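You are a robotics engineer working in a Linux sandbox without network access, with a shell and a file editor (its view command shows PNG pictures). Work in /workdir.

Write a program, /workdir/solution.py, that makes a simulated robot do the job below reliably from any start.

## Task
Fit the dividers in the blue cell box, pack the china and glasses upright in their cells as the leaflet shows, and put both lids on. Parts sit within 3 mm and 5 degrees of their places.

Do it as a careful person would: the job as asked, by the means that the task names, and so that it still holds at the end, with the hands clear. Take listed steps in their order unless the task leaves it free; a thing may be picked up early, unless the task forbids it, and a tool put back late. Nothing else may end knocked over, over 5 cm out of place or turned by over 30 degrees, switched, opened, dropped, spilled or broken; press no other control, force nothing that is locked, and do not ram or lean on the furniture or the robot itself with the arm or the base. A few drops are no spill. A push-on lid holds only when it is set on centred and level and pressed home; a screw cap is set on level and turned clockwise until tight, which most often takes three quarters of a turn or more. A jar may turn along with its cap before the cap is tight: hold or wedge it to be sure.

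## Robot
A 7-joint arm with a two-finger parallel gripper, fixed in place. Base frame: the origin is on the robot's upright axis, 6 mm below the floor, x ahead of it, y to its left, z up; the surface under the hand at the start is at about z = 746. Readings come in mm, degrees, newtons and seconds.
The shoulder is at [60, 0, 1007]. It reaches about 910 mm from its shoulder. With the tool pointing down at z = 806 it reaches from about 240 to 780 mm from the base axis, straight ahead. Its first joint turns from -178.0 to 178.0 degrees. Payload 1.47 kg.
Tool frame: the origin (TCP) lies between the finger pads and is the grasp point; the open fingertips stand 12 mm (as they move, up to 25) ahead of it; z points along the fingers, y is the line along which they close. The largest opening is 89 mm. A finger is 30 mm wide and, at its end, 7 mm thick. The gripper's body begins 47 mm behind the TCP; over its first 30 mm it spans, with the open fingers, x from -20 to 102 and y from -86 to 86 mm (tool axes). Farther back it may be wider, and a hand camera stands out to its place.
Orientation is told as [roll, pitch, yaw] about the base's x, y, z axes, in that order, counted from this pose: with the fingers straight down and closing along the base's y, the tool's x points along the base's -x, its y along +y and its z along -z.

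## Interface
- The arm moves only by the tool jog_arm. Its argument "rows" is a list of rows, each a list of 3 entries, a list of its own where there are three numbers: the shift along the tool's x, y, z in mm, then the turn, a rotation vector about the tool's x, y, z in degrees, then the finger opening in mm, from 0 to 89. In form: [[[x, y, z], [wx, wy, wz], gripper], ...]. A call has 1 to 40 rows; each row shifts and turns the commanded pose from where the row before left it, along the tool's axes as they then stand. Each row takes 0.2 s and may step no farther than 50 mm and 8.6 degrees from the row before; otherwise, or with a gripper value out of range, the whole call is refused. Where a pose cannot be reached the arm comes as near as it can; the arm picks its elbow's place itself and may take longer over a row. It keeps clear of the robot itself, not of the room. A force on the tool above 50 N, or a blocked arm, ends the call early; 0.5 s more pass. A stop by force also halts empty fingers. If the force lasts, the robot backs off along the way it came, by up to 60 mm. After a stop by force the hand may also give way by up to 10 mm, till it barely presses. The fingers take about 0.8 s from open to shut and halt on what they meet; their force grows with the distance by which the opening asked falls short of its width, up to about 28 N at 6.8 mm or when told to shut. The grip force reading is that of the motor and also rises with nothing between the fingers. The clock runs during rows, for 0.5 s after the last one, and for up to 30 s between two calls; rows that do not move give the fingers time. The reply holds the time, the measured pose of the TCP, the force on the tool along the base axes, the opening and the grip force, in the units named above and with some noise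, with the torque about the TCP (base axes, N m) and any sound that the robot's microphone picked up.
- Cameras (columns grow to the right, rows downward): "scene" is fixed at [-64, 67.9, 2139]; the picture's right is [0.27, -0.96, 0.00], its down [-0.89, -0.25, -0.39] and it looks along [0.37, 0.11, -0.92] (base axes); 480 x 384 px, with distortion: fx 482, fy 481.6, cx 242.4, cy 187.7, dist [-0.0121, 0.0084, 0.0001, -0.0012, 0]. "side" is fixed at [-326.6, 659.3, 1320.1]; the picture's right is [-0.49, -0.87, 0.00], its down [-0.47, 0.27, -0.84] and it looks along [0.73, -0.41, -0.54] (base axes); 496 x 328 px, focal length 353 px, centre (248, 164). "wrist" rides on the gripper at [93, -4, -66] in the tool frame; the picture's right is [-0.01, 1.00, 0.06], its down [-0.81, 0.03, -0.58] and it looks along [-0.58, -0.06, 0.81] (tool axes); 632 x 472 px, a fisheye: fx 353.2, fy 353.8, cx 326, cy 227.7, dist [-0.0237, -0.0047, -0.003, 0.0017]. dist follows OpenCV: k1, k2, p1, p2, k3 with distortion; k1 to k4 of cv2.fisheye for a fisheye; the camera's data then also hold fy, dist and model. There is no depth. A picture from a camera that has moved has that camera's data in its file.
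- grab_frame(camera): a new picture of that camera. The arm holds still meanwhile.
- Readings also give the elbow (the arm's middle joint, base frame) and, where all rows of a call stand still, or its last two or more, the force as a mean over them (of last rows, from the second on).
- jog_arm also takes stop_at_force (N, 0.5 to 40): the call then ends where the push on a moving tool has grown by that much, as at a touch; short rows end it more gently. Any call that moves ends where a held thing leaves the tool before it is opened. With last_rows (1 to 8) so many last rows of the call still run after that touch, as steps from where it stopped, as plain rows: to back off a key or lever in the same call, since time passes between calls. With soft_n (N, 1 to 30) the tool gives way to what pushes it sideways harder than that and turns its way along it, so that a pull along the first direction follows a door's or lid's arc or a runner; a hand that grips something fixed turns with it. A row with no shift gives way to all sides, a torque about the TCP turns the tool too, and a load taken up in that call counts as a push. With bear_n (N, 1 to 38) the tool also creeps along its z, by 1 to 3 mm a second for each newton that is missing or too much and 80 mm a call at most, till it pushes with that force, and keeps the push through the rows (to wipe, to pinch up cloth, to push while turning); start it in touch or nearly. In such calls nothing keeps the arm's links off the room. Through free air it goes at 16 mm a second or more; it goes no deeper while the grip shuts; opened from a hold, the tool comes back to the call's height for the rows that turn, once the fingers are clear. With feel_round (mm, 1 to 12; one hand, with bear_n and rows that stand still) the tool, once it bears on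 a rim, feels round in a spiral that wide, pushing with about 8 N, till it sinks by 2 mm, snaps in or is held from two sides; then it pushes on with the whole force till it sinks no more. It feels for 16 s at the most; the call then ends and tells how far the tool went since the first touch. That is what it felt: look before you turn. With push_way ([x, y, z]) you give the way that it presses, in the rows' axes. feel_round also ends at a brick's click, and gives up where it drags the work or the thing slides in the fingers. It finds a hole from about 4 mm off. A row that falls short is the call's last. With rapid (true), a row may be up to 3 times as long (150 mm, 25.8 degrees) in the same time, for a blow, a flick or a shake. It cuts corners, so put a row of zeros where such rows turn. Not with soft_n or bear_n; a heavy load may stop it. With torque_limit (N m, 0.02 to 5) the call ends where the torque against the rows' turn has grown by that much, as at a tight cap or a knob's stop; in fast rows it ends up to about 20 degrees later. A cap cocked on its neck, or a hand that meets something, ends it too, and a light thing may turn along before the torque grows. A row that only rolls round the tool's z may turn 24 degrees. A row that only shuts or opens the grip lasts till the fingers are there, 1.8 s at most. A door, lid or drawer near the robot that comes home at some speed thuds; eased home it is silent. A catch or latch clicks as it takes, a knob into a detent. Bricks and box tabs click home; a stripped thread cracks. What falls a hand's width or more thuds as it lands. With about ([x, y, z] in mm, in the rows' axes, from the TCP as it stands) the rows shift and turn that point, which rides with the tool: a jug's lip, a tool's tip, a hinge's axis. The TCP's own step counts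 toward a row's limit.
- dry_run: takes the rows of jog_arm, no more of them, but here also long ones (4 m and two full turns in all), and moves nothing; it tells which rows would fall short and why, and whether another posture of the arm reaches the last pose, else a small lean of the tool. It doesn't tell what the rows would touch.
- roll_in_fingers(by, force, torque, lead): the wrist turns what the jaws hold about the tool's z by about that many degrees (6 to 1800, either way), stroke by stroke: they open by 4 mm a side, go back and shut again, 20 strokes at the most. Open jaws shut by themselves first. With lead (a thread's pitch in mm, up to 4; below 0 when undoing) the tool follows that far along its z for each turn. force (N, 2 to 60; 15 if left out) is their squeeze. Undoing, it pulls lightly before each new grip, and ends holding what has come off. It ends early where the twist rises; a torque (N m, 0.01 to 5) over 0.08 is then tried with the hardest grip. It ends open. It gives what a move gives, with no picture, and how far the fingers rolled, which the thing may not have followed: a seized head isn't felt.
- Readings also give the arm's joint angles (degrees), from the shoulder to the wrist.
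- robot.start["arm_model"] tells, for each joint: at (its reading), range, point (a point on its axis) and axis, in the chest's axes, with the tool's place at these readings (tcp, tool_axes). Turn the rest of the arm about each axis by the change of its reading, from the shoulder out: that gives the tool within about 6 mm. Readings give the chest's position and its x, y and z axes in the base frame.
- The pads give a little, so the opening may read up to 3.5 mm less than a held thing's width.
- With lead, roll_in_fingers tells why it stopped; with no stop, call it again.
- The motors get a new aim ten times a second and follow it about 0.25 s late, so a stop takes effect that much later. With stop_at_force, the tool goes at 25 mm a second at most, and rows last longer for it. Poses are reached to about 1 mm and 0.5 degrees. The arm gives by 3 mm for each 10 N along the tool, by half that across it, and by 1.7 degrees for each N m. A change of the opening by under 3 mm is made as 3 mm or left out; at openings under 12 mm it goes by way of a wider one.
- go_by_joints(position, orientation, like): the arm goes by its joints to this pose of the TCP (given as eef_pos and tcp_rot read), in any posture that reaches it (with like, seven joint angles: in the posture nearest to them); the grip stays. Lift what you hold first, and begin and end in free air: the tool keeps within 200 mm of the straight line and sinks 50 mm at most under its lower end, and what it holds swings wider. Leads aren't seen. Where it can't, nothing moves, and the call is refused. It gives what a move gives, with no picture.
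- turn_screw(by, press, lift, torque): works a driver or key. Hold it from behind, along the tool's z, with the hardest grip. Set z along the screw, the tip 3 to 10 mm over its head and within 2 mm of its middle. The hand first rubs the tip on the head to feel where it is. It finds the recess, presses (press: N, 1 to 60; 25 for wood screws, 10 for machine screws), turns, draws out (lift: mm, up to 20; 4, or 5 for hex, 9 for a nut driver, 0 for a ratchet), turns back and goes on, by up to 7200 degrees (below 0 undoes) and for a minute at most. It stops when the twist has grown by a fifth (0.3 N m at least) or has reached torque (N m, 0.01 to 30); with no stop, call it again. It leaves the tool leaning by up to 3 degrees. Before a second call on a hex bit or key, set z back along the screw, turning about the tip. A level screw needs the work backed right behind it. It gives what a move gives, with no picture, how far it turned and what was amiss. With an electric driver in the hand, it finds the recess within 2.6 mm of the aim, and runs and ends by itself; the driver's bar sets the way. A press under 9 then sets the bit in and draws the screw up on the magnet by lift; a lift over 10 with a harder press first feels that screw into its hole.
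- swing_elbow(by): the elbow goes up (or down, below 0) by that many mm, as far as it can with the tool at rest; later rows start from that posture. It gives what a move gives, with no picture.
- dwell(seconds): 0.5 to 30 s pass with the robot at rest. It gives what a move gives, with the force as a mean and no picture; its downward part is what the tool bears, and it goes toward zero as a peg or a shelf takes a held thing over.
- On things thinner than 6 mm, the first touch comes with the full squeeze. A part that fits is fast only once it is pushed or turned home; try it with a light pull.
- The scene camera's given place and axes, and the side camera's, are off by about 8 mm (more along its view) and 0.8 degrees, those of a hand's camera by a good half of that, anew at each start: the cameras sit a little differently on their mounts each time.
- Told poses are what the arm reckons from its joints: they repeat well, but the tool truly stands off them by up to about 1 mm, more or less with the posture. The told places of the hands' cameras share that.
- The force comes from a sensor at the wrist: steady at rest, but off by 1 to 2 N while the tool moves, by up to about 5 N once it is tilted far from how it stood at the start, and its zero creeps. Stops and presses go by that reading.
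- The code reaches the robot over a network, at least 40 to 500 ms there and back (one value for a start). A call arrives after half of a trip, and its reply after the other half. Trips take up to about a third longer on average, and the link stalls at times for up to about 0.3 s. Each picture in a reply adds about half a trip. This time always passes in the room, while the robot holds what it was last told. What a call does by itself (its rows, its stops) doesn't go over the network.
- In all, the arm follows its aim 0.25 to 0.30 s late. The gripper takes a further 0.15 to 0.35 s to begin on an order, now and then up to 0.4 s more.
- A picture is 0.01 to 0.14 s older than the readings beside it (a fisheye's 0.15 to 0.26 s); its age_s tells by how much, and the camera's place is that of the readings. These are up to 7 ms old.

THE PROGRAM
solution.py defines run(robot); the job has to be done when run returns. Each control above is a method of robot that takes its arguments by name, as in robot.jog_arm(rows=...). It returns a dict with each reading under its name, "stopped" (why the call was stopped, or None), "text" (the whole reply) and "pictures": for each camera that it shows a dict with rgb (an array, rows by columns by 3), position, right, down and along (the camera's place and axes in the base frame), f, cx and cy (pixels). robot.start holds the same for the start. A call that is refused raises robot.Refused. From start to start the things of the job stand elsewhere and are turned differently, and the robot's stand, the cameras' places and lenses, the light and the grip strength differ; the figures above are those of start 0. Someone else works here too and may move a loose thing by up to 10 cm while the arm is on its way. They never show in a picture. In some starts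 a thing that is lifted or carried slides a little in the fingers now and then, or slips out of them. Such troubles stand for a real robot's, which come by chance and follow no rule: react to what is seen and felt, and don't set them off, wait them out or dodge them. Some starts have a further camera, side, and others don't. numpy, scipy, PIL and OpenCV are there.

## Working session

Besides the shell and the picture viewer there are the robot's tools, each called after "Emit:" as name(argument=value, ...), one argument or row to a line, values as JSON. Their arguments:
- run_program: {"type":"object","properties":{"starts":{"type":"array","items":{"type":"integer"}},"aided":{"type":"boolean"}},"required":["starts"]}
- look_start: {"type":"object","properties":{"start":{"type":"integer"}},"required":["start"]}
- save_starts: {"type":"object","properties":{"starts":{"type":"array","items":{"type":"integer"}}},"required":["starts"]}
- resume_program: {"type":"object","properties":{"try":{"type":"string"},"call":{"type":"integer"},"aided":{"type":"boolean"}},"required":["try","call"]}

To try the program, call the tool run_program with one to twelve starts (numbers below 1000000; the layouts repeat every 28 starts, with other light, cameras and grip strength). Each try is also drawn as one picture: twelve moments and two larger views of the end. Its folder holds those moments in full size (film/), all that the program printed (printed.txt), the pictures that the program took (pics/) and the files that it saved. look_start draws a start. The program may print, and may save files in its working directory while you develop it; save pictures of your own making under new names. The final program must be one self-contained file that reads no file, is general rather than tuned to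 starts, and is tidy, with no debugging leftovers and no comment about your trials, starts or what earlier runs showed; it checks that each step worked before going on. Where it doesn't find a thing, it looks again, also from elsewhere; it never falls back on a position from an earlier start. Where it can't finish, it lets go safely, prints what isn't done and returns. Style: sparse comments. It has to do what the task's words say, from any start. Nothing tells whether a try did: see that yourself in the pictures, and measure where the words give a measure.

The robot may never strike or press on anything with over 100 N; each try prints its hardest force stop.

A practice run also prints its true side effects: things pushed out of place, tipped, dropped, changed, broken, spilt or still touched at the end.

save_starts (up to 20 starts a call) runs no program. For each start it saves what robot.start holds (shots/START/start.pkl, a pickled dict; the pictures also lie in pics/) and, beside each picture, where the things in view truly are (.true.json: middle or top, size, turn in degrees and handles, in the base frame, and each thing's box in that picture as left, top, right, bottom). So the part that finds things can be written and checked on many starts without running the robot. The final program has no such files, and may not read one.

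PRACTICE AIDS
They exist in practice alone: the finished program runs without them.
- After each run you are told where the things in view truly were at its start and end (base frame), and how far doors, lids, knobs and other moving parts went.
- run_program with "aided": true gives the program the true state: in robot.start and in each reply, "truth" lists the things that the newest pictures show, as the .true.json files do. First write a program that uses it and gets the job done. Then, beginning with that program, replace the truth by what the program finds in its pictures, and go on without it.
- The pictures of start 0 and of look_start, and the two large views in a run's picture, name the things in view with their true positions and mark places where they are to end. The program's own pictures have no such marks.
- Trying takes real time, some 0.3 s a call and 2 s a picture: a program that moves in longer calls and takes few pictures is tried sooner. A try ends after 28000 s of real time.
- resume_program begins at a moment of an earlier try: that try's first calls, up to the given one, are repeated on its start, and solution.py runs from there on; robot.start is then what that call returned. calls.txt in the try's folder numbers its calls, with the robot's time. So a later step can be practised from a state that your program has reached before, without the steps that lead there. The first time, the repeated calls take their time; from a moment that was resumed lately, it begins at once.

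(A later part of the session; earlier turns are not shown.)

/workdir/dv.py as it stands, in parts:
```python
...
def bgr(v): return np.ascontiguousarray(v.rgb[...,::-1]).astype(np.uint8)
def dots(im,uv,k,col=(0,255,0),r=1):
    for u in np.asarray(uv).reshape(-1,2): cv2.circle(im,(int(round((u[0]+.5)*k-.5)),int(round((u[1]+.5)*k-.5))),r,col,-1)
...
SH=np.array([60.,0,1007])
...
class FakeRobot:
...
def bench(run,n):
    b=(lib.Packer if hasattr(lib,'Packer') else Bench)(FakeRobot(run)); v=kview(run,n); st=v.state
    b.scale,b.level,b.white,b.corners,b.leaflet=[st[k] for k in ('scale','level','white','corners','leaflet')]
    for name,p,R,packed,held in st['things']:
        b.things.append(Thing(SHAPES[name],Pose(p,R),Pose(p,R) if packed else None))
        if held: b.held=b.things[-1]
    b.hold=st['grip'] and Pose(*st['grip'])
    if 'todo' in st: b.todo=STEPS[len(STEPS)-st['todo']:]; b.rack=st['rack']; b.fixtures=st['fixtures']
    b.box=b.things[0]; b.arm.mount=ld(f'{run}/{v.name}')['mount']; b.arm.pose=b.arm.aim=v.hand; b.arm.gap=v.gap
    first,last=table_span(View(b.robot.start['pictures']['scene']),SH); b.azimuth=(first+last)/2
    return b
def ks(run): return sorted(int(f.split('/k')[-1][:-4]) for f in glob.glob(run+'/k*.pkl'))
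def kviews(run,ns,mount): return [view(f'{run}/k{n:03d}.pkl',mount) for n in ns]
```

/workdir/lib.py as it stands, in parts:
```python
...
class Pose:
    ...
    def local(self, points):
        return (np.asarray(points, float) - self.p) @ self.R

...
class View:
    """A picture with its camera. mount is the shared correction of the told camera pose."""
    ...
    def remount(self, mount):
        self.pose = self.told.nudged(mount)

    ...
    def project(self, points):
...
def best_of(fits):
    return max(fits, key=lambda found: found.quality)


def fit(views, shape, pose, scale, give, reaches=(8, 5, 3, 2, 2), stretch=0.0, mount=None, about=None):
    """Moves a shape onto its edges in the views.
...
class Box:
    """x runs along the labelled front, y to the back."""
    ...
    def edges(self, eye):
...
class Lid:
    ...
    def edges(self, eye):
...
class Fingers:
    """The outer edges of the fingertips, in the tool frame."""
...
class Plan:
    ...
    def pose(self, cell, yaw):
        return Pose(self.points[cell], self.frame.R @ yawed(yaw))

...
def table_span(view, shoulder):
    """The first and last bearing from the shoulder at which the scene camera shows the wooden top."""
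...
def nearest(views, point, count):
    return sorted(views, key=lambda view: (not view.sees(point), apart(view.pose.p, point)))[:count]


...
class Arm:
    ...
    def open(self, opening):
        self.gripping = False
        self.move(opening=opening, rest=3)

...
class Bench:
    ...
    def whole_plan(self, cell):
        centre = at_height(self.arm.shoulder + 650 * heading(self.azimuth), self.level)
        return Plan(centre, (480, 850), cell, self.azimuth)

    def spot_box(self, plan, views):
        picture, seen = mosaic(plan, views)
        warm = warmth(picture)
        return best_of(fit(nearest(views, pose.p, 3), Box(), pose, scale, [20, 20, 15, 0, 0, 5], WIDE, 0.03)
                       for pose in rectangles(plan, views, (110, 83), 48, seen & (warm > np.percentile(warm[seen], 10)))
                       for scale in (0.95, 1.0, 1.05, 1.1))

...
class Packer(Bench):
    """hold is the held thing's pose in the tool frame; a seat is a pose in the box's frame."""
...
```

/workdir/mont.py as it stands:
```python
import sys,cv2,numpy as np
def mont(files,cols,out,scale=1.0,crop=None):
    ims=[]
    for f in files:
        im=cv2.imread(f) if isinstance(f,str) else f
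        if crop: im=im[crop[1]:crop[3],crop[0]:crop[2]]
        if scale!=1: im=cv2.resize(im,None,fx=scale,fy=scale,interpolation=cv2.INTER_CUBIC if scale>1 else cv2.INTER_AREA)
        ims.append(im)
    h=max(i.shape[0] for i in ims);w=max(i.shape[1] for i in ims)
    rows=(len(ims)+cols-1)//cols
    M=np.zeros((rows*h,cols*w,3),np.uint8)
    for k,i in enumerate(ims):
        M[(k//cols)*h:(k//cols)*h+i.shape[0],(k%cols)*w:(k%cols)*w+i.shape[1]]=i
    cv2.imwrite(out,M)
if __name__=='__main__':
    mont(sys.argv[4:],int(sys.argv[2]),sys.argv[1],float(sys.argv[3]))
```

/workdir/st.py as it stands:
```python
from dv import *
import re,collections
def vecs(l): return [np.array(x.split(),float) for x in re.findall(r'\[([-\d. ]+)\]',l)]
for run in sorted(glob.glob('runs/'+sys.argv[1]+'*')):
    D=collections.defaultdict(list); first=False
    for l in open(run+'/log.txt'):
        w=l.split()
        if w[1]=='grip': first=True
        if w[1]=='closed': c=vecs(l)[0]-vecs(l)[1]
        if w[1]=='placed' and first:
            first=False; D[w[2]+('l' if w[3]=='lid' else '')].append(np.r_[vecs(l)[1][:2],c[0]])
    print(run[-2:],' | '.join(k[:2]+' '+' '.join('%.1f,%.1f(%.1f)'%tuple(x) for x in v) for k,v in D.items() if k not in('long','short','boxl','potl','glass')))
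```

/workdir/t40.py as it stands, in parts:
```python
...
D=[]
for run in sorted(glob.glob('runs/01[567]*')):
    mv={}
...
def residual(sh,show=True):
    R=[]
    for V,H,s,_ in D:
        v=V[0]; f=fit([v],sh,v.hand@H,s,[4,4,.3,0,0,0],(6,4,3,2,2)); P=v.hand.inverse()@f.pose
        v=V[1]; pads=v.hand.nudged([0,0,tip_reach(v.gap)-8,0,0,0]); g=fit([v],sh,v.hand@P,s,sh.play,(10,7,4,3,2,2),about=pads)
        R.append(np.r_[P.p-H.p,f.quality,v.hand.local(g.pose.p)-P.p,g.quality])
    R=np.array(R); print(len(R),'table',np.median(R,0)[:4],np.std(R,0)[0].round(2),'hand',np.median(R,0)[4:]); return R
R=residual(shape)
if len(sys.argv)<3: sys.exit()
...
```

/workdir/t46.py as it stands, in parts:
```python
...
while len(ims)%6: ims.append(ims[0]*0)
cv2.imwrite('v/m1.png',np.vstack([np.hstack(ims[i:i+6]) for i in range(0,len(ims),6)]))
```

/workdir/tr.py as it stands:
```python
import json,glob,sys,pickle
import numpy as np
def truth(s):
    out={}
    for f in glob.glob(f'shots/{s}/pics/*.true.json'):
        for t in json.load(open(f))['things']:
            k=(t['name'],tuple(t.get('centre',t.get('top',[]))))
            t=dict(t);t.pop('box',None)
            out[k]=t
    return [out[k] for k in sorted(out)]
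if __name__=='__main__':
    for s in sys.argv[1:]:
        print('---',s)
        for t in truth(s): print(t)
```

Emit:
run_program(
  starts=[84,85,86,87,88,89,82,66,67,69],
)

```text
start 84: the program ran to its end; ended at 1381 s after 707 calls; force stops 0; side effects: none; picture: runs/020_start84/film.png
truly, at the start (base frame, mm): long divider middle [715.0, 5.0, 767.0], turned 147.0 degrees; long divider middle [676.0, -47.0, 773.0], turned 150.0 degrees; short divider middle [688.0, -26.0, 773.0], turned 150.0 degrees; short divider middle [664.0, -69.0, 773.0], turned 150.0 degrees; short divider middle [651.0, -91.0, 773.0], turned 150.0 degrees; cordial glass middle [65.0, 391.0, 783.0], turned 171.0 degrees; cordial glass middle [412.0, 535.0, 783.0], turned 15.0 degrees; cordial glass middle [465.0, 451.0, 783.0], turned -88.0 degrees; cordial glass middle [119.0, 371.0, 783.0], turned 140.0 degrees; egg cup middle [275.0, 515.0, 776.0], turned 153.0 degrees; egg cup middle [369.0, 157.0, 776.0], turned 105.0 degrees; egg cup middle [222.0, 436.0, 776.0], turned -40.0 degrees; egg cup middle [306.0, 651.0, 776.0], turned 26.0 degrees; salt shaker middle [65.0, 524.0, 781.0], turned -124.0 degrees; pepper shaker middle [357.0, 372.0, 781.0], turned -38.0 degrees; posy vase middle [256.0, 254.0, 784.0], turned -122.0 degrees
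truly, at the end (base frame, mm): long divider middle [496.0, 279.0, 772.0], turned 157.0 degrees; long divider middle [475.0, 230.0, 772.0], turned 157.0 degrees; short divider middle [485.0, 254.0, 772.0], turned -113.0 degrees; short divider middle [534.0, 233.0, 772.0], turned -113.0 degrees; short divider middle [436.0, 276.0, 772.0], turned -113.0 degrees; cordial glass middle [533.0, 293.0, 788.0], turned 60.0 degrees; cordial glass middle [434.0, 336.0, 788.0], turned -5.0 degrees; cordial glass middle [483.0, 315.0, 788.0], turned -124.0 degrees; cordial glass middle [583.0, 272.0, 788.0], turned 65.0 degrees; egg cup middle [511.0, 244.0, 781.0], turned 97.0 degrees; egg cup middle [560.0, 221.0, 781.0], turned 6.0 degrees; egg cup middle [461.0, 265.0, 781.0], turned -91.0 degrees; egg cup middle [412.0, 287.0, 781.0], turned 21.0 degrees; salt shaker middle [390.0, 237.0, 786.0], turned -146.0 degrees; pepper shaker middle [440.0, 216.0, 786.0], turned -54.0 degrees; posy vase middle [489.0, 193.0, 788.0], turned -143.0 degrees
#457 GONE salt shaker [65.6 522.1 842.3]
#499 WARN correct salt shaker [0.3 2.1 0.0]
#542 WARN correct pepper shaker [1.2 -1.4 0.0]

start 85: the program ran to its end; ended at 1233 s after 714 calls; force stops 0; side effects: none; picture: runs/020_start85/film.png
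truly, at the start (base frame, mm): long divider middle [624.0, 155.0, 760.0], turned 154.0 degrees; long divider middle [602.0, 109.0, 760.0], turned 154.0 degrees; short divider middle [613.0, 132.0, 760.0], turned 154.0 degrees; short divider middle [591.0, 86.0, 760.0], turned 154.0 degrees; short divider middle [580.0, 64.0, 760.0], turned 154.0 degrees; cordial glass middle [-40.0, 478.0, 770.0], turned -102.0 degrees; cordial glass middle [194.0, 573.0, 770.0], turned -117.0 degrees; cordial glass middle [553.0, 415.0, 770.0], turned -40.0 degrees; cordial glass middle [216.0, 308.0, 770.0], turned 33.0 degrees; egg cup middle [332.0, 587.0, 763.0], turned 31.0 degrees; egg cup middle [-18.0, 660.0, 763.0], turned -15.0 degrees; egg cup middle [431.0, 480.0, 763.0], turned 58.0 degrees; egg cup middle [262.0, 434.0, 763.0], turned 166.0 degrees; salt shaker middle [85.0, 462.0, 768.0], turned -123.0 degrees; pepper shaker middle [145.0, 675.0, 768.0], turned 169.0 degrees; posy vase middle [124.0, 366.0, 770.0], turned 13.0 degrees
truly, at the end (base frame, mm): long divider middle [445.0, 353.0, 759.0], turned -30.0 degrees; long divider middle [419.0, 306.0, 759.0], turned 150.0 degrees; short divider middle [432.0, 329.0, 759.0], turned -120.0 degrees; short divider middle [479.0, 302.0, 759.0], turned -120.0 degrees; short divider middle [385.0, 356.0, 759.0], turned 60.0 degrees; cordial glass middle [530.0, 336.0, 775.0], turned -179.0 degrees; cordial glass middle [389.0, 417.0, 775.0], turned -142.0 degrees; cordial glass middle [484.0, 363.0, 775.0], turned -79.0 degrees; cordial glass middle [435.0, 390.0, 775.0], turned -20.0 degrees; egg cup middle [408.0, 343.0, 768.0], turned 158.0 degrees; egg cup middle [504.0, 289.0, 768.0], turned -100.0 degrees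; egg cup middle [362.0, 371.0, 768.0], turned 64.0 degrees; egg cup middle [456.0, 316.0, 768.0], turned 112.0 degrees; salt shaker middle [334.0, 323.0, 773.0], turned -146.0 degrees; pepper shaker middle [383.0, 296.0, 773.0], turned 144.0 degrees; posy vase middle [429.0, 269.0, 775.0], turned -27.0 degrees
#112 WARN high long divider 38.66
#129 WARN correct long divider [-0.2 -0.1 1.6]
#305 GONE glass [-40.5 477.2 812.6]
#512 WARN correct salt shaker [-2.1 4.8 0.0]

start 86: the program ran to its end; ended at 1122 s after 704 calls; force stops 0; side effects: none; picture: runs/020_start86/film.png
truly, at the start (base frame, mm): long divider middle [745.0, 113.0, 763.0], turned 152.0 degrees; long divider middle [720.0, 67.0, 763.0], turned 152.0 degrees; short divider middle [733.0, 90.0, 763.0], turned 152.0 degrees; short divider middle [708.0, 44.0, 763.0], turned 152.0 degrees; short divider middle [696.0, 21.0, 763.0], turned 152.0 degrees; cordial glass middle [473.0, 161.0, 774.0], turned -109.0 degrees; cordial glass middle [85.0, 569.0, 774.0], turned 81.0 degrees; cordial glass middle [322.0, 602.0, 774.0], turned -19.0 degrees; cordial glass middle [344.0, 494.0, 774.0], turned 92.0 degrees; egg cup middle [592.0, 494.0, 767.0], turned -50.0 degrees; egg cup middle [149.0, 379.0, 767.0], turned 41.0 degrees; egg cup middle [359.0, 405.0, 767.0], turned 11.0 degrees; egg cup middle [133.0, 631.0, 767.0], turned -19.0 degrees; salt shaker middle [314.0, 284.0, 772.0], turned -19.0 degrees; pepper shaker middle [394.0, 573.0, 772.0], turned -168.0 degrees; posy vase middle [177.0, 571.0, 775.0], turned -171.0 degrees
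truly, at the end (base frame, mm): long divider middle [544.0, 365.0, 762.0], turned 149.0 degrees; long divider middle [516.0, 317.0, 762.0], turned 149.0 degrees; short divider middle [530.0, 341.0, 762.0], turned -121.0 degrees; short divider middle [482.0, 369.0, 762.0], turned -120.0 degrees; short divider middle [578.0, 312.0, 762.0], turned -120.0 degrees; cordial glass middle [488.0, 432.0, 779.0], turned -82.0 degrees; cordial glass middle [583.0, 375.0, 779.0], turned 2.0 degrees; cordial glass middle [632.0, 347.0, 779.0], turned -82.0 degrees; cordial glass middle [535.0, 403.0, 779.0], turned 28.0 degrees; egg cup middle [604.0, 297.0, 772.0], turned -83.0 degrees; egg cup middle [507.0, 355.0, 772.0], turned -22.0 degrees; egg cup middle [458.0, 384.0, 772.0], turned 24.0 degrees; egg cup middle [555.0, 325.0, 772.0], turned -173.0 degrees; salt shaker middle [430.0, 335.0, 777.0], turned -8.0 degrees; pepper shaker middle [478.0, 307.0, 777.0], turned -171.0 degrees; posy vase middle [526.0, 277.0, 780.0], turned 141.0 degrees
#469 WARN correct salt shaker [2.2 -0.7 0.0]
#513 WARN correct pepper shaker [2.0 -0.1 0.0]
#658 REGRASP box lid

start 87: the program ran to its end; ended at 1164 s after 704 calls; force stops 0; side effects: none; picture: runs/020_start87/film.png
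truly, at the start (base frame, mm): long divider middle [690.0, -51.0, 762.0], turned 135.0 degrees; long divider middle [654.0, -86.0, 762.0], turned -45.0 degrees; short divider middle [672.0, -68.0, 762.0], turned 135.0 degrees; short divider middle [636.0, -103.0, 762.0], turned 135.0 degrees; short divider middle [619.0, -121.0, 762.0], turned 135.0 degrees; cordial glass middle [318.0, 355.0, 772.0], turned 123.0 degrees; cordial glass middle [83.0, 440.0, 772.0], turned -79.0 degrees; cordial glass middle [474.0, 50.0, 772.0], turned -173.0 degrees; cordial glass middle [211.0, 410.0, 772.0], turned -93.0 degrees; egg cup middle [423.0, 356.0, 766.0], turned 140.0 degrees; egg cup middle [653.0, 344.0, 766.0], turned 159.0 degrees; egg cup middle [345.0, 564.0, 766.0], turned 133.0 degrees; egg cup middle [450.0, 415.0, 766.0], turned -152.0 degrees; salt shaker middle [354.0, 266.0, 770.0], turned -39.0 degrees; pepper shaker middle [360.0, 484.0, 770.0], turned -174.0 degrees; posy vase middle [228.0, 271.0, 773.0], turned 5.0 degrees
truly, at the end (base frame, mm): long divider middle [583.0, 245.0, 761.0], turned 166.0 degrees; long divider middle [569.0, 193.0, 761.0], turned -14.0 degrees; short divider middle [575.0, 219.0, 761.0], turned -104.0 degrees; short divider middle [523.0, 232.0, 761.0], turned -104.0 degrees; short divider middle [628.0, 206.0, 761.0], turned -104.0 degrees; cordial glass middle [563.0, 279.0, 777.0], turned 91.0 degrees; cordial glass middle [512.0, 291.0, 777.0], turned -126.0 degrees; cordial glass middle [668.0, 251.0, 777.0], turned 176.0 degrees; cordial glass middle [615.0, 265.0, 777.0], turned -140.0 degrees; egg cup middle [655.0, 200.0, 770.0], turned 123.0 degrees; egg cup middle [498.0, 239.0, 770.0], turned -159.0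 degrees; egg cup middle [602.0, 212.0, 770.0], turned 99.0 degrees; egg cup middle [550.0, 225.0, 770.0], turned -170.0 degrees; salt shaker middle [485.0, 187.0, 775.0], turned -11.0 degrees; pepper shaker middle [538.0, 174.0, 775.0], turned -161.0 degrees; posy vase middle [590.0, 159.0, 778.0], turned 3.0 degrees
#140 WARN high short divider 36.94
#259 GONE glass [473.3 49.4 814.8]
#425 SLID egg cup [0.3 0.3 7.7] [-0.3 0.2 0.0] 0.90
#659 SLID box lid [0.1 -5.3 1.0] [3.3 -0.2 2.3] 0.98
#659 REGRASP box lid
#685 SLID box lid [-0.2 -0.6 5.0] [0.3 -0.1 -0.0] 0.98

start 88: the program ran to its end; ended at 1330 s after 709 calls; force stops 0; side effects: none; picture: runs/020_start88/film.png
truly, at the start (base frame, mm): long divider middle [681.0, 106.0, 759.0], turned 149.0 degrees; long divider middle [655.0, 64.0, 759.0], turned 149.0 degrees; short divider middle [668.0, 85.0, 759.0], turned 149.0 degrees; short divider middle [642.0, 43.0, 759.0], turned 149.0 degrees; short divider middle [632.0, -1.0, 753.0], turned 155.0 degrees; cordial glass middle [154.0, 559.0, 769.0], turned -172.0 degrees; cordial glass middle [30.0, 422.0, 769.0], turned -115.0 degrees; cordial glass middle [350.0, 220.0, 769.0], turned 95.0 degrees; cordial glass middle [255.0, 250.0, 769.0], turned -9.0 degrees; egg cup middle [-29.0, 537.0, 762.0], turned 38.0 degrees; egg cup middle [304.0, 551.0, 762.0], turned -129.0 degrees; egg cup middle [230.0, 503.0, 762.0], turned 121.0 degrees; egg cup middle [176.0, 441.0, 762.0], turned -44.0 degrees; salt shaker middle [271.0, 670.0, 767.0], turned 89.0 degrees; pepper shaker middle [81.0, 470.0, 767.0], turned -34.0 degrees; posy vase middle [275.0, 460.0, 769.0], turned -146.0 degrees
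truly, at the end (base frame, mm): long divider middle [481.0, 328.0, 758.0], turned 135.0 degrees; long divider middle [443.0, 291.0, 758.0], turned 135.0 degrees; short divider middle [424.0, 347.0, 758.0], turned -135.0 degrees; short divider middle [499.0, 271.0, 758.0], turned -135.0 degrees; short divider middle [462.0, 309.0, 758.0], turned -135.0 degrees; cordial glass middle [520.0, 328.0, 774.0], turned 95.0 degrees; cordial glass middle [444.0, 404.0, 774.0], turned -166.0 degrees; cordial glass middle [557.0, 290.0, 774.0], turned 44.0 degrees; cordial glass middle [482.0, 366.0, 774.0], turned -77.0 degrees; egg cup middle [519.0, 253.0, 767.0], turned 30.0 degrees; egg cup middle [406.0, 367.0, 767.0], turned -151.0 degrees; egg cup middle [482.0, 291.0, 767.0], turned 144.0 degrees; egg cup middle [444.0, 328.0, 767.0], turned -125.0 degrees; salt shaker middle [366.0, 329.0, 771.0], turned 62.0 degrees; pepper shaker middle [406.0, 291.0, 771.0], turned -71.0 degrees; posy vase middle [443.0, 253.0, 774.0], turned 179.0 degrees
#446 GONE salt shaker [268.7 668.5 853.6]
#486 WARN correct salt shaker [5.3 -1.0 0.0]
#660 REGRASP box lid
#663 SLID box lid [-1.6 16.8 3.1] [-9.2 0.2 -7.3] 0.97

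start 89: the program ran to its end; ended at 882 s after 454 calls; force stops 0; side effects: none; picture: runs/020_start89/film.png
truly, at the start (base frame, mm): long divider middle [552.0, 151.0, 759.0], turned 138.0 degrees; long divider middle [518.0, 114.0, 759.0], turned 138.0 degrees; short divider middle [535.0, 132.0, 759.0], turned 138.0 degrees; short divider middle [502.0, 95.0, 759.0], turned 138.0 degrees; short divider middle [459.0, 69.0, 753.0], turned 126.0 degrees; cordial glass middle [181.0, 448.0, 769.0], turned -58.0 degrees; cordial glass middle [113.0, 511.0, 769.0], turned 163.0 degrees; cordial glass middle [70.0, 634.0, 769.0], turned 20.0 degrees; cordial glass middle [160.0, 383.0, 769.0], turned 157.0 degrees; egg cup middle [269.0, 552.0, 763.0], turned 8.0 degrees; egg cup middle [32.0, 760.0, 763.0], turned 93.0 degrees; egg cup middle [301.0, 267.0, 763.0], turned -116.0 degrees; egg cup middle [303.0, 602.0, 763.0], turned -53.0 degrees; salt shaker middle [-83.0, 617.0, 767.0], turned -17.0 degrees; pepper shaker middle [-21.0, 533.0, 767.0], turned 38.0 degrees; posy vase middle [218.0, 710.0, 770.0], turned -104.0 degrees
truly, at the end (base frame, mm): long divider middle [552.0, 151.0, 759.0], turned 138.0 degrees; long divider middle [518.0, 114.0, 759.0], turned 138.0 degrees; short divider middle [535.0, 132.0, 759.0], turned 138.0 degrees; short divider middle [502.0, 95.0, 759.0], turned 138.0 degrees; short divider middle [459.0, 69.0, 753.0], turned 126.0 degrees; cordial glass middle [181.0, 448.0, 769.0], turned -58.0 degrees; cordial glass middle [113.0, 511.0, 769.0], turned 163.0 degrees; cordial glass middle [70.0, 634.0, 769.0], turned 20.0 degrees; cordial glass middle [160.0, 383.0, 769.0], turned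 157.0 degrees; egg cup middle [269.0, 552.0, 763.0], turned 8.0 degrees; egg cup middle [32.0, 760.0, 763.0], turned 93.0 degrees; egg cup middle [301.0, 267.0, 763.0], turned -116.0 degrees; egg cup middle [303.0, 602.0, 763.0], turned -53.0 degrees; salt shaker middle [-83.0, 617.0, 767.0], turned -17.0 degrees; pepper shaker middle [-21.0, 533.0, 767.0], turned 38.0 degrees; posy vase middle [218.0, 710.0, 770.0], turned -104.0 degrees
Stopped: no long divider was found
Not packed: long divider, long divider, short divider, short divider, short divider, glass, glass, glass, glass, egg cup, egg cup, egg cup, egg cup, salt shaker, pepper shaker, vase, pot, pot lid, box lid

start 82: the program ran to its end; ended at 1159 s after 708 calls; force stops 0; side effects: none; picture: runs/020_start82/film.png
truly, at the start (base frame, mm): long divider middle [309.0, -701.0, 769.0], turned 70.0 degrees; long divider middle [263.0, -684.0, 769.0], turned 70.0 degrees; short divider middle [286.0, -692.0, 769.0], turned 70.0 degrees; short divider middle [239.0, -676.0, 769.0], turned 70.0 degrees; short divider middle [216.0, -667.0, 769.0], turned 70.0 degrees; cordial glass middle [584.0, -70.0, 779.0], turned 117.0 degrees; cordial glass middle [634.0, -110.0, 779.0], turned 116.0 degrees; cordial glass middle [558.0, -587.0, 779.0], turned -104.0 degrees; cordial glass middle [726.0, -122.0, 779.0], turned -163.0 degrees; egg cup middle [623.0, -247.0, 772.0], turned 20.0 degrees; egg cup middle [511.0, 87.0, 772.0], turned 58.0 degrees; egg cup middle [581.0, -353.0, 772.0], turned -62.0 degrees; egg cup middle [517.0, -3.0, 772.0], turned -84.0 degrees; salt shaker middle [444.0, -74.0, 777.0], turned 144.0 degrees; pepper shaker middle [491.0, -136.0, 777.0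], turned 15.0 degrees; posy vase middle [555.0, -215.0, 779.0], turned -154.0 degrees
truly, at the end (base frame, mm): long divider middle [400.0, -452.0, 768.0], turned 49.0 degrees; long divider middle [360.0, -417.0, 768.0], turned 49.0 degrees; short divider middle [379.0, -434.0, 768.0], turned 139.0 degrees; short divider middle [344.0, -474.0, 768.0], turned 139.0 degrees; short divider middle [415.0, -394.0, 768.0], turned 139.0 degrees; cordial glass middle [439.0, -451.0, 784.0], turned 28.0 degrees; cordial glass middle [402.0, -491.0, 784.0], turned 27.0 degrees; cordial glass middle [368.0, -531.0, 784.0], turned -163.0 degrees; cordial glass middle [472.0, -410.0, 784.0], turned 167.0 degrees; egg cup middle [397.0, -414.0, 777.0], turned -129.0 degrees; egg cup middle [327.0, -496.0, 777.0], turned -46.0 degrees; egg cup middle [362.0, -455.0, 777.0], turned 61.0 degrees; egg cup middle [433.0, -374.0, 777.0], turned -127.0 degrees; salt shaker middle [392.0, -339.0, 781.0], turned 116.0 degrees; pepper shaker middle [358.0, -381.0, 781.0], turned -13.0 degrees; posy vase middle [322.0, -419.0, 784.0], turned 162.0 degrees
#470 WARN correct salt shaker [2.2 0.5 0.0]
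#635 WARN correct pot lid [1.3 -1.5 0.0]
#659 REGRASP box lid

start 66: the program ran to its end; ended at 1187 s after 677 calls; force stops 0; side effects: none; picture: runs/020_start66/film.png
truly, at the start (base frame, mm): long divider middle [659.0, 251.0, 761.0], turned 136.0 degrees; long divider middle [618.0, 202.0, 767.0], turned 134.0 degrees; short divider middle [636.0, 220.0, 767.0], turned 134.0 degrees; short divider middle [600.0, 185.0, 767.0], turned 134.0 degrees; short divider middle [582.0, 167.0, 767.0], turned 134.0 degrees; cordial glass middle [229.0, 583.0, 777.0], turned -94.0 degrees; cordial glass middle [179.0, 468.0, 777.0], turned 22.0 degrees; cordial glass middle [128.0, 599.0, 777.0], turned 79.0 degrees; cordial glass middle [146.0, 682.0, 777.0], turned -22.0 degrees; egg cup middle [-69.0, 667.0, 770.0], turned -162.0 degrees; egg cup middle [438.0, 659.0, 770.0], turned 58.0 degrees; egg cup middle [250.0, 528.0, 770.0], turned -10.0 degrees; egg cup middle [112.0, 475.0, 770.0], turned 42.0 degrees; salt shaker middle [403.0, 250.0, 775.0], turned 161.0 degrees; pepper shaker middle [47.0, 628.0, 775.0], turned -103.0 degrees; posy vase middle [340.0, 662.0, 778.0], turned 38.0 degrees
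truly, at the end (base frame, mm): long divider middle [452.0, 470.0, 766.0], turned 150.0 degrees; long divider middle [425.0, 423.0, 766.0], turned -30.0 degrees; short divider middle [438.0, 447.0, 766.0], turned -120.0 degrees; short divider middle [392.0, 474.0, 766.0], turned -120.0 degrees; short divider middle [485.0, 419.0, 766.0], turned -120.0 degrees; cordial glass middle [489.0, 480.0, 782.0], turned -164.0 degrees; cordial glass middle [538.0, 452.0, 782.0], turned -26.0 degrees; cordial glass middle [444.0, 507.0, 782.0], turned -1.0 degrees; cordial glass middle [396.0, 535.0, 782.0], turned -44.0 degrees; egg cup middle [416.0, 460.0, 775.0], turned 28.0 degrees; egg cup middle [509.0, 405.0, 775.0], turned 8.0 degrees; egg cup middle [369.0, 488.0, 775.0], turned -15.0 degrees; egg cup middle [463.0, 432.0, 775.0], turned -113.0 degrees; salt shaker middle [341.0, 441.0, 780.0], turned -174.0 degrees; pepper shaker middle [388.0, 414.0, 780.0], turned -138.0 degrees; posy vase middle [435.0, 387.0, 782.0], turned 19.0 degrees
#283 SLID glass [1.4 0.8 6.7] [-0.7 1.0 0.0] 0.47
#287 SLID glass [-1.1 2.7 -0.4] [-2.0 1.1 -0.0] 0.72
#466 WARN correct salt shaker [2.4 0.1 0.0]
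#506 WARN correct pepper shaker [1.4 1.8 0.0]

start 67: the program ran to its end; ended at 1274 s after 698 calls; force stops 0; side effects: none; picture: runs/020_start67/film.png
truly, at the start (base frame, mm): long divider middle [733.0, -147.0, 771.0], turned 113.0 degrees; long divider middle [688.0, -166.0, 771.0], turned 113.0 degrees; short divider middle [710.0, -157.0, 771.0], turned 113.0 degrees; short divider middle [665.0, -175.0, 771.0], turned 113.0 degrees; short divider middle [643.0, -185.0, 771.0], turned 113.0 degrees; cordial glass middle [405.0, 208.0, 781.0], turned 72.0 degrees; cordial glass middle [406.0, 394.0, 781.0], turned 45.0 degrees; cordial glass middle [432.0, 312.0, 781.0], turned -162.0 degrees; cordial glass middle [331.0, 274.0, 781.0], turned 97.0 degrees; egg cup middle [552.0, 393.0, 774.0], turned -47.0 degrees; egg cup middle [257.0, 494.0, 774.0], turned 54.0 degrees; egg cup middle [365.0, 485.0, 774.0], turned 45.0 degrees; egg cup middle [717.0, 172.0, 774.0], turned -46.0 degrees; salt shaker middle [410.0, 114.0, 779.0], turned -36.0 degrees; pepper shaker middle [434.0, 488.0, 779.0], turned 11.0 degrees; posy vase middle [547.0, 469.0, 781.0], turned -177.0 degrees
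truly, at the end (base frame, mm): long divider middle [597.0, 152.0, 770.0], turned 126.0 degrees; long divider middle [554.0, 121.0, 770.0], turned 126.0 degrees; short divider middle [575.0, 136.0, 770.0], turned -144.0 degrees; short divider middle [544.0, 179.0, 770.0], turned -144.0 degrees; short divider middle [605.0, 94.0, 770.0], turned -144.0 degrees; cordial glass middle [665.0, 104.0, 786.0], turned 20.0 degrees; cordial glass middle [572.0, 230.0, 786.0], turned 23.0 degrees; cordial glass middle [634.0, 145.0, 786.0], turned 131.0 degrees; cordial glass middle [603.0, 189.0, 786.0], turned 31.0 degrees; egg cup middle [530.0, 201.0, 779.0], turned -54.0 degrees; egg cup middle [622.0, 72.0, 779.0], turned -97.0 degrees; egg cup middle [561.0, 157.0, 779.0], turned -112.0 degrees; egg cup middle [592.0, 115.0, 779.0], turned -70.0 degrees; salt shaker middle [488.0, 169.0, 784.0], turned -12.0 degrees; pepper shaker middle [519.0, 127.0, 784.0], turned -11.0 degrees; posy vase middle [549.0, 84.0, 786.0], turned 146.0 degrees
#329 GONE egg cup [257.3 494.0 814.7]
#481 WARN correct salt shaker [1.2 -1.4 0.0]
#651 SLID box lid [-0.3 -5.1 -0.9] [2.8 -0.1 2.2] 0.96
#651 REGRASP box lid

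start 69: the program ran to its end; ended at 1333 s after 761 calls; force stops 0; side effects: none; picture: runs/020_start69/film.png
truly, at the start (base frame, mm): long divider middle [614.0, 66.0, 771.0], turned 133.0 degrees; long divider middle [563.0, 20.0, 777.0], turned -50.0 degrees; short divider middle [583.0, 36.0, 777.0], turned 130.0 degrees; short divider middle [544.0, 4.0, 777.0], turned 130.0 degrees; short divider middle [525.0, -13.0, 777.0], turned 130.0 degrees; cordial glass middle [227.0, 685.0, 788.0], turned 39.0 degrees; cordial glass middle [205.0, 499.0, 788.0], turned -60.0 degrees; cordial glass middle [286.0, 566.0, 788.0], turned -118.0 degrees; cordial glass middle [249.0, 256.0, 788.0], turned -146.0 degrees; egg cup middle [253.0, 375.0, 781.0], turned 30.0 degrees; egg cup middle [134.0, 462.0, 781.0], turned 169.0 degrees; egg cup middle [301.0, 798.0, 781.0], turned -26.0 degrees; egg cup middle [199.0, 600.0, 781.0], turned -55.0 degrees; salt shaker middle [481.0, 148.0, 785.0], turned -160.0 degrees; pepper shaker middle [31.0, 671.0, 785.0], turned 43.0 degrees; posy vase middle [345.0, 480.0, 788.0], turned 145.0 degrees
truly, at the end (base frame, mm): long divider middle [428.0, 337.0, 776.0], turned 137.0 degrees; long divider middle [391.0, 297.0, 776.0], turned -43.0 degrees; short divider middle [409.0, 317.0, 776.0], turned -133.0 degrees; short divider middle [449.0, 280.0, 776.0], turned -133.0 degrees; short divider middle [370.0, 354.0, 776.0], turned 47.0 degrees; cordial glass middle [507.0, 301.0, 792.0], turned -48.0 degrees; cordial glass middle [427.0, 376.0, 792.0], turned -28.0 degrees; cordial glass middle [467.0, 338.0, 792.0], turned 169.0 degrees; cordial glass middle [387.0, 413.0, 792.0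], turned -145.0 degrees; egg cup middle [429.0, 299.0, 786.0], turned -159.0 degrees; egg cup middle [389.0, 337.0, 786.0], turned -179.0 degrees; egg cup middle [470.0, 261.0, 786.0], turned -129.0 degrees; egg cup middle [350.0, 372.0, 786.0], turned -77.0 degrees; salt shaker middle [314.0, 334.0, 790.0], turned -128.0 degrees; pepper shaker middle [352.0, 296.0, 790.0], turned 112.0 degrees; posy vase middle [392.0, 259.0, 793.0], turned 117.0 degrees
#69 GONE long divider [613.5 66.4 835.8]
#148 GONE short divider [581.9 36.8 906.2]
#460 REGRASP egg cup
#535 GONE pepper shaker [30.7 669.5 872.6]
#558 REGRASP pepper shaker
#597 WARN correct pepper shaker [-0.3 2.1 0.0]
```

```bash
cd /workdir && head -50 runs/020_start89/log.txt | cut -c1-170; python3 st.py 020; grep -h "placed .*shaker" runs/020*/log.txt | head -24
```

```text
#23 straighten [11.8 27.7 -35.2 66.8 35.4 97.6 -110.7]
#40 straighten [19.8 7.1 60.4 117.0 -43.4 71.9 117.0]
#45 box [377.8 398.9 726.8] 130.10 0.99 [-2.1 2.9 13.2 0.2 0.9 -0.1] 0.66 0.53
#48 straighten [88.4 13.3 33.1 85.0 -26.9 91.1 110.5]
#65 straighten [64.0 13.1 -35.9 86.4 -13.1 86.6 100.9]
#88 box [382.6 405.4 697.1] 130.69 1.12 [2.4 3.5 3.5 0.5 0.1 -0.9] 0.54 0.38
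#91 straighten [57.1 32.3 50.5 69.0 -4.5 81.9 -70.3]
#126 straighten [45.8 7.6 32.6 115.0 -41.9 69.6 115.7]
#131 box [383.2 399.4 735.5] 130.09 1.00 [3.5 1.2 1.1 -1.0 0.6 -0.2] 0.66 0.80
#131 centre [0.0 1.7 -0.0] [0.0 1.2 0.0]
#131 found box lid [755.1 316.9 735.5] -99.70 0.00 0.72
#131 found egg cup [31.9 757.4 735.5] 52.00 0.00 0.72
#131 found pot lid [235.3 285.1 735.5] 52.00 0.00 0.66
#131 found egg cup [301.6 598.5 735.5] 52.00 0.00 0.66
#131 found glass [160.8 383.8 735.5] 52.00 0.00 0.62
#131 found glass [112.9 506.7 735.5] 52.00 0.00 0.62
#131 found egg cup [299.2 263.3 735.5] 52.00 0.00 0.59
#131 found egg cup [268.4 549.2 735.5] 52.00 0.00 0.58
#131 found pepper shaker [-20.3 530.0 735.5] 52.00 0.00 0.56
#131 found salt shaker [-83.1 613.6 735.5] 52.00 0.00 0.56
#131 found vase [216.5 707.3 735.5] 52.00 0.00 0.55
#131 found glass [70.1 631.2 735.5] 52.00 0.00 0.52
#131 found glass [180.6 449.3 735.5] 52.00 0.00 0.51
#134 label 150 160 122.24 62.88
#147 straighten [11.6 33.1 43.7 81.2 -23.1 75.0 -122.7]
#164 found short divider [530.1 165.7 741.3] 137.87 0.00 0.54
#164 missing ['long divider', 'long divider', 'short divider', 'short divider', 'pot']
#173 found pot [216.5 339.4 735.5] 0.00 0.00 0.62
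#224 straighten [57.4 24.5 31.8 92.2 -23.6 84.6 152.7]
#268 straighten [30.5 39.7 -35.4 67.8 22.0 78.9 66.2]
#279 straighten [48.9 40.6 56.5 77.6 -33.6 79.2 -117.5]
#290 straighten [10.8 46.6 -44.1 60.0 30.8 83.9 42.0]
#301 straighten [75.7 43.3 56.3 73.5 -35.3 80.9 -117.6]
#414 straighten [46.9 41.7 -36.0 73.2 3.8 66.2 76.0]
#422 straighten [57.0 34.4 41.6 78.6 -22.9 75.4 -123.2]
#433 straighten [8.9 44.7 -39.0 60.6 26.3 82.5 43.9]
#444 straighten [77.2 41.9 53.3 73.4 -33.0 80.2 -118.4]
66 eg 0.4,-0.1(-0.1) 1.2,-0.6(-0.3) 1.1,-0.6(-0.1) -0.3,0.6(0.0) | sa 2.3,-0.6(0.5) | pe 2.3,-0.5(-0.8) | va 0.7,0.2(0.0) | po 0.7,-0.1(0.2)
67 eg 1.0,-0.6(-0.3) 1.0,-0.6(-0.0) 0.8,0.0(-0.3) 1.4,-0.7(-0.6) | sa 1.4,1.2(-0.3) | pe 1.3,0.3(-0.1) | va 0.5,0.8(-0.2) | po 0.1,-0.3(0.1)
69 eg -0.4,0.5(0.6) 1.1,-0.3(-0.1) 0.2,0.2(-0.4) 0.6,0.6(-0.1) | sa 1.3,0.3(-0.6) | pe 2.0,-0.6(-0.5) | va 0.0,0.1(0.1) | po 0.5,-0.4(0.2)
82 eg 0.2,-0.4(0.1) 0.7,0.8(-0.3) -0.5,-0.2(0.3) 1.3,0.2(-0.2) | sa 2.3,0.1(-0.5) | pe 1.7,0.3(0.5) | va -0.4,-0.2(0.7) | po 0.2,-0.0(0.0)
84 eg 0.3,1.0(-0.5) 0.3,0.2(-0.4) 1.0,-0.0(0.2) 1.2,-0.3(0.2) | sa 2.1,0.2(-0.4) | pe 1.6,0.9(-0.0) | va -0.0,0.9(-0.7) | po 0.3,-0.2(-0.0)
85 eg 1.0,-0.2(0.5) 0.7,-0.2(-0.7) 0.3,-0.1(-0.4) 1.1,0.2(-0.3) | sa 0.7,-5.2(-0.4) | pe 0.4,0.5(0.5) | va -0.0,-0.5(0.4) | po 0.0,0.4(0.3)
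86 eg 0.7,0.4(0.6) 0.3,0.3(-0.2) 1.1,-0.3(-0.6) 0.7,0.9(0.4) | sa 2.2,0.7(-0.7) | pe 1.9,0.5(-0.6) | va -0.7,0.6(0.9) | po 0.7,0.5(-0.0)
87 eg 0.2,-0.1(-0.5) -0.7,0.8(-0.1) -0.6,0.8(0.5) 0.5,-0.2(-0.3) | sa 0.3,0.2(0.7) | pe 1.0,0.9(-0.6) | va -0.3,1.0(-0.9) | po -0.7,-0.8(-0.3)
88 eg 1.2,0.4(0.3) 1.4,0.1(0.1) 0.2,0.6(0.1) 0.2,0.7(-0.3) | sa 0.6,5.4(-0.2) | pe 1.4,0.4(0.1) | va 0.1,-0.3(-0.4) | po 0.8,-0.3(-0.3)
89 
#466 placed salt shaker [-0.7 2.3 2.4] [2.3 -0.6 -2.4] [0.0 0.0 0.0] 0.87
#479 placed salt shaker [0.0 -0.5 2.7] [-0.5 0.0 -2.7] [0.0 0.0 0.0] 0.89
#506 placed pepper shaker [-0.3 2.3 2.2] [2.3 -0.5 -2.2] [0.0 0.0 0.0] 0.83
#519 placed pepper shaker [-0.2 0.4 1.7] [0.4 -0.2 -1.7] [0.0 0.0 0.0] 0.81
#590 placed salt shaker [0.0 -0.5 3.5] [-0.5 0.0 -3.5] [0.0 0.0 0.0] 0.89
#602 placed pepper shaker [-0.1 0.5 2.9] [0.6 -0.1 -2.9] [0.0 0.0 0.0] 0.81
#481 placed salt shaker [1.0 1.5 1.9] [1.4 1.2 -1.9] [0.0 0.0 0.0] 0.87
#494 placed salt shaker [0.5 0.5 2.2] [0.5 0.6 -2.2] [0.0 0.0 0.0] 0.82
#521 placed pepper shaker [0.4 1.2 1.4] [1.3 0.3 -1.4] [0.0 0.0 0.0] 0.82
#594 placed salt shaker [0.5 0.5 2.3] [0.5 0.5 -2.3] [0.0 0.0 0.0] 0.84
#606 placed pepper shaker [0.2 1.2 2.1] [1.2 0.0 -2.1] [0.0 0.0 0.0] 0.80
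#524 placed salt shaker [0.2 1.3 2.6] [1.3 0.3 -2.6] [0.0 0.0 0.0] 0.88
#597 placed pepper shaker [-0.8 2.0 2.6] [2.0 -0.6 -2.6] [0.0 0.0 0.0] 0.84
#610 placed pepper shaker [-0.4 -0.2 2.1] [-0.2 -0.4 -2.1] [0.0 0.0 0.0] 0.81
#685 placed salt shaker [0.2 1.4 3.5] [1.4 0.4 -3.5] [0.0 0.0 0.0] 0.86
#700 placed pepper shaker [-0.3 -0.2 2.9] [-0.2 -0.3 -2.8] [0.0 0.0 0.0] 0.85
#470 placed salt shaker [0.0 2.3 2.2] [2.3 0.1 -2.2] [0.0 0.0 0.0] 0.86
#484 placed salt shaker [0.3 0.1 2.7] [0.1 0.3 -2.7] [0.0 0.0 0.0] 0.84
#515 placed pepper shaker [0.5 1.7 1.5] [1.7 0.3 -1.5] [0.0 0.0 0.0] 0.79
#589 placed salt shaker [0.3 0.0 2.3] [0.0 0.3 -2.3] [0.0 0.0 0.0] 0.82
#598 placed pepper shaker [0.5 1.7 1.7] [1.8 0.4 -1.7] [0.0 0.0 0.0] 0.72
#499 placed salt shaker [0.3 2.1 1.8] [2.1 0.2 -1.8] [0.0 0.0 0.0] 0.86
#515 placed salt shaker [0.4 0.4 2.1] [0.4 0.4 -2.1] [0.0 0.0 0.0] 0.85
#542 placed pepper shaker [1.7 0.8 1.6] [1.6 0.9 -1.6] [0.0 0.0 0.0] 0.85
```

View /workdir/runs/020_start89/film.png

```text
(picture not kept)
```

```bash
cd /workdir && cat > t49.py <<'EOF'
from dv import *
run='runs/020_start89'
K=[k for k in ks(run) if k<=45]; print(K)
V=kviews(run,K,np.zeros(6)); far,close=V[:7],V[7:]
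b=Packer(FakeRobot(run)); first,last=table_span(View(b.robot.start['pictures']['scene']),SH); b.azimuth=(first+last)/2
rough=b.spot_box(b.whole_plan(4),far); print(rough.pose.p,rough.scale,rough.quality)
rng=np.random.default_rng(0); W=close+nearest(far,rough.pose.p,3); R=[]
for k in range(12):
    m=rng.normal(size=6)*[3,3,4,.3,.3,.3]*(k>0); t=time.time()
    f=fit(W,Box(),rough.pose,rough.scale,[10,10,10,0,0,3],(10,7,5,3,2,2,2),.05,m); R.append(f)
    print(m,f.pose.p,round(f.scale,3),f.mount,round(f.quality,2),time.time()-t)
for r in ((20,14,10,7,5,3,2,2,2),(14,14,10,10,7,7,5,3,2,2,2)):
    f=fit(W,Box(),rough.pose,rough.scale,[10,10,10,0,0,3],r,.05,np.zeros(6)); print(f.pose.p,round(f.scale,3),f.mount,round(f.quality,2))
f=best_of(R); ims=[]
for v in close:
    v.remount(f.mount); im=bgr(v); e=Box().edges(f.pose.local(v.pose.p)/f.scale); dots(im,v.project(f.pose(e.points*f.scale)),1,(0,0,255),0)
    dots(im,v.project(v.hand(Fingers(v.gap).sides.points)),1,(0,255,0),0); ims.append(im)
mont(ims,3,'v/m1.png')
EOF
python3 t49.py; grep -h -m1 -B1 centre runs/0{19,20}*/log.txt | grep -v '^--' | paste - - | cut -c1-140
```

```text
[5, 8, 11, 14, 17, 20, 23, 28, 31, 34, 37, 40, 45]
[372.59 397.21 744.85] 0.9848682177735057 0.6598889526381998
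[ 0. -0.  0.  0. -0.  0.] [377.83 398.85 726.8 ] 0.991 [-2.07  2.92 13.2   0.17  0.92 -0.09] 0.53 0.14760684967041016
[ 3.91  2.84 -2.81 -0.38 -0.19  0.01] [383.58 397.86 731.81] 1.002 [ 5.19  3.37  5.41 -0.6   0.39  0.22] 0.9 0.14888691902160645
[-6.98 -0.66 -4.98 -0.22 -0.16 -0.09] [372.32 393.92 748.72] 0.981 [-7.42  0.5  -4.13 -0.21  0.73 -0.37] 0.5 0.14389491081237793
[ 1.23  3.13 -0.51  0.41 -0.2   0.11] [377.85 398.86 726.8 ] 0.991 [-2.06  2.92 13.21  0.17  0.92 -0.09] 0.53 0.1422576904296875
[ 2.71  0.28 -2.97 -0.28 -0.14  0.07] [379.41 398.6  728.28] 0.994 [-0.31  3.67 11.06  0.05  0.81  0.01] 0.53 0.13965892791748047
[-3.03 -0.63 -0.64  0.16  0.06  0.11] [377.41 399.27 733.75] 0.994 [-2.06  0.26  4.96 -0.18  1.03 -0.23] 0.52 0.1396791934967041
[-1.96 -0.39  3.14  0.45 -0.38  0.45] [377.25 399.49 739.43] 0.994 [-1.98  1.   -0.54 -0.13  1.08 -0.27] 0.51 0.14762473106384277
[ 4.04  2.34  1.06 -0.09  0.44  0.59] [383.58 397.86 731.81] 1.002 [ 5.2   3.36  5.4  -0.6   0.39  0.22] 0.9 0.14980626106262207
[ 5.4   3.95  1.43 -0.36 -0.    0.2 ] [383.58 397.86 731.81] 1.002 [ 5.2   3.37  5.4  -0.6   0.39  0.22] 0.9 0.14814281463623047
[-3.87  1.19  1.72  0.21 -0.36 -0.2 ] [374.57 394.69 745.31] 0.985 [-4.94  1.33 -1.97 -0.25  0.66 -0.26] 0.48 0.1454474925994873
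[-1.31 -3.51  6.96 -0.15  0.1  -0.08] [378.81 399.17 736.3 ] 0.997 [-0.62  0.37  1.61 -0.37  0.98 -0.17] 0.52 0.1496732234954834
[ 4.75  3.96  2.53 -0.66  0.02  0.21] [383.58 397.86 731.81] 1.002 [ 5.2   3.37  5.4  -0.6   0.39  0.22] 0.9 0.1524059772491455
[383.58 397.86 731.81] 1.002 [ 5.2   3.37  5.4  -0.6   0.39  0.22] 0.9
[383.58 397.86 731.81] 1.002 [ 5.2   3.37  5.4  -0.6   0.39  0.22] 0.9
#43 box [527.5 380.6 747.8] 176.84 0.99 [-1.8 5.9 6.5 0.6 -0.1 0.3] 0.85 0.89	#43 centre [-0.0 0.5 -0.0] [0.0 0.2 0.0]
#45 box [427.3 369.5 740.4] 137.85 1.02 [-4.4 -7.8 -2.5 -0.4 0.2 -0.2] 0.82 0.87	#45 centre [-0.0 0.1 0.0] [0.0 0.2 0.0]
#43 box [558.3 277.0 738.5] 144.62 1.11 [4.7 -1.0 -2.5 -0.3 -0.2 0.0] 0.90 0.89	#43 centre [0.0 0.1 0.0] [0.0 0.2 0.0]
#43 box [481.6 380.8 747.6] 137.20 1.02 [-0.2 5.8 -3.1 0.5 -0.0 0.0] 0.88 0.81	#43 centre [0.0 0.1 0.0] [0.0 0.2 0.0]
#43 box [379.1 -431.6 741.0] 49.26 0.99 [-3.4 -3.3 -2.4 0.2 0.3 -0.1] 0.84 0.90	#43 centre [-0.0 -0.4 0.0] [0.0 0.1 0.0]
#45 box [451.3 347.8 747.6] 119.56 1.07 [-0.9 3.6 2.4 -0.1 -0.6 0.3] 0.90 0.90	#45 centre [0.0 -0.1 -0.0] [0.0 0.1 0.0]
#43 box [437.5 445.5 739.5] 149.58 1.01 [-3.1 -4.7 1.6 -0.0 -0.2 0.1] 0.73 0.90	#43 centre [0.0 -0.0 0.0] [0.0 0.1 0.0]
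#43 box [573.8 135.7 745.4] 125.59 0.97 [-2.8 3.4 -2.1 -0.3 0.1 0.1] 0.75 0.84	#43 centre [-0.0 0.1 0.0] [0.0 0.2 0.0]
#45 box [408.5 317.5 749.3] 136.88 1.01 [0.9 1.4 7.3 -0.5 0.1 0.0] 0.69 0.89	#45 centre [-0.0 -0.1 0.0] [0.0 0.3 0.0]
#43 box [379.7 -432.8 741.2] 49.19 0.99 [-3.4 1.0 4.3 0.4 0.3 0.0] 0.88 0.90	#43 centre [0.0 -0.1 -0.0] [0.0 0.2 0.0]
#45 box [483.7 254.2 745.7] 156.22 1.00 [2.0 0.1 2.5 0.5 -0.1 0.2] 0.85 0.91	#45 centre [0.0 -0.5 0.0] [0.0 0.1 0.0]
#45 box [429.5 330.1 731.8] 149.93 1.01 [-0.7 5.6 0.8 0.1 0.0 -0.2] 0.69 0.88	#45 centre [-0.0 -0.5 0.0] [0.0 0.2 0.0]
#43 box [528.6 339.8 735.0] 149.12 1.04 [-1.1 2.3 -8.8 0.1 0.6 0.3] 0.89 0.90	#43 centre [0.0 -0.4 -0.0] [0.0 0.1 0.0]
#43 box [576.3 222.7 734.8] 165.90 1.00 [-0.3 1.9 6.4 -0.3 0.2 0.2] 0.81 0.89	#43 centre [-0.0 -0.1 0.0] [0.0 0.2 0.0]
#45 box [460.2 309.5 731.4] 135.32 0.99 [0.3 -2.8 3.5 -0.4 0.4 0.1] 0.90 0.91	#45 centre [0.0 0.0 -0.0] [0.0 0.1 0.0]
#131 box [383.2 399.4 735.5] 130.09 1.00 [3.5 1.2 1.1 -1.0 0.6 -0.2] 0.66 0.80	#131 centre [0.0 1.7 -0.0] [0.0 1.2 0.0]
```

```bash
cd /workdir && cat > t45.py <<'EOF'
import sys
src=open('t40.py').read().split('R=residual(shape)')[0].replace("01[567]*","020*")
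exec(src)
residual(shape)
for r0,z0,dz in ((19.9,4,1.5),(19.5,3,1.5),(19.5,4,1.8),(19.0,2,1.5),(19.3,3,1.2)):
  for rc in (15,14.6):
    p=[(r0-1.5,0),(r0,z0),(r0-.6,28),(17.2,39.5),(rc-.2,49.4+dz),(rc,63.1+dz),(7.8,69.9)]
    print(r0,z0,dz,rc,end=' '); residual(replace(shape,profile=p,rings=(49.4+dz,63.1+dz)))
EOF
python3 t45.py "salt shaker,pepper shaker"; grep -h -A3 "sight.*shaker" runs/020*/log.txt | grep closed | cut -c1-30 | head -8
```

```text
18 table [-0.48  0.    0.04  0.75] 0.72 hand [-0.06  0.1  -0.66  0.84]
19.9 4 1.5 15 18 table [ 0.54 -0.17  0.08  0.64] 0.77 hand [-0.38  0.27  0.22  0.76]
19.9 4 1.5 14.6 18 table [ 0.49 -0.16  0.04  0.62] 0.75 hand [ 0.09  0.36 -0.11  0.74]
19.5 3 1.5 15 18 table [ 0.75 -0.05  0.08  0.73] 0.84 hand [-0.02  0.12 -0.27  0.75]
19.5 3 1.5 14.6 18 table [ 0.71  0.03 -0.    0.69] 0.87 hand [ 0.35  0.15 -0.78  0.75]
19.5 4 1.8 15 18 table [ 0.96 -0.02  0.08  0.67] 0.8 hand [ 0.28  0.07 -0.72  0.73]
19.5 4 1.8 14.6 18 table [ 1.18 -0.   -0.01  0.66] 0.78 hand [ 0.62  0.12 -0.9   0.75]
19.0 2 1.5 15 18 table [0.76 0.15 0.02 0.69] 0.79 hand [-0.23 -0.45  0.18  0.66]
19.0 2 1.5 14.6 18 table [ 0.69  0.12 -0.03  0.67] 0.74 hand [ 0.17 -0.23 -0.81  0.66]
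19.3 3 1.2 15 18 table [ 0.69  0.09 -0.02  0.77] 0.83 hand [ 0.37 -0.   -0.08  0.74]
19.3 3 1.2 14.6 18 table [ 0.88  0.14 -0.08  0.72] 0.93 hand [ 0.47  0.02 -0.93  0.74]
#448 closed 29.70 30.18 [0.5 0
#488 closed 29.70 30.18 [-0.8 
#461 closed 28.80 29.18 [-0.3 
#503 closed 28.80 29.18 [-0.1 
#506 closed 30.00 30.31 [-0.6 
#533 closed 30.00 30.31 [0.0 -
#556 closed 31.90 33.79 [37.9 
#579 closed 30.00 30.31 [-0.5 
```

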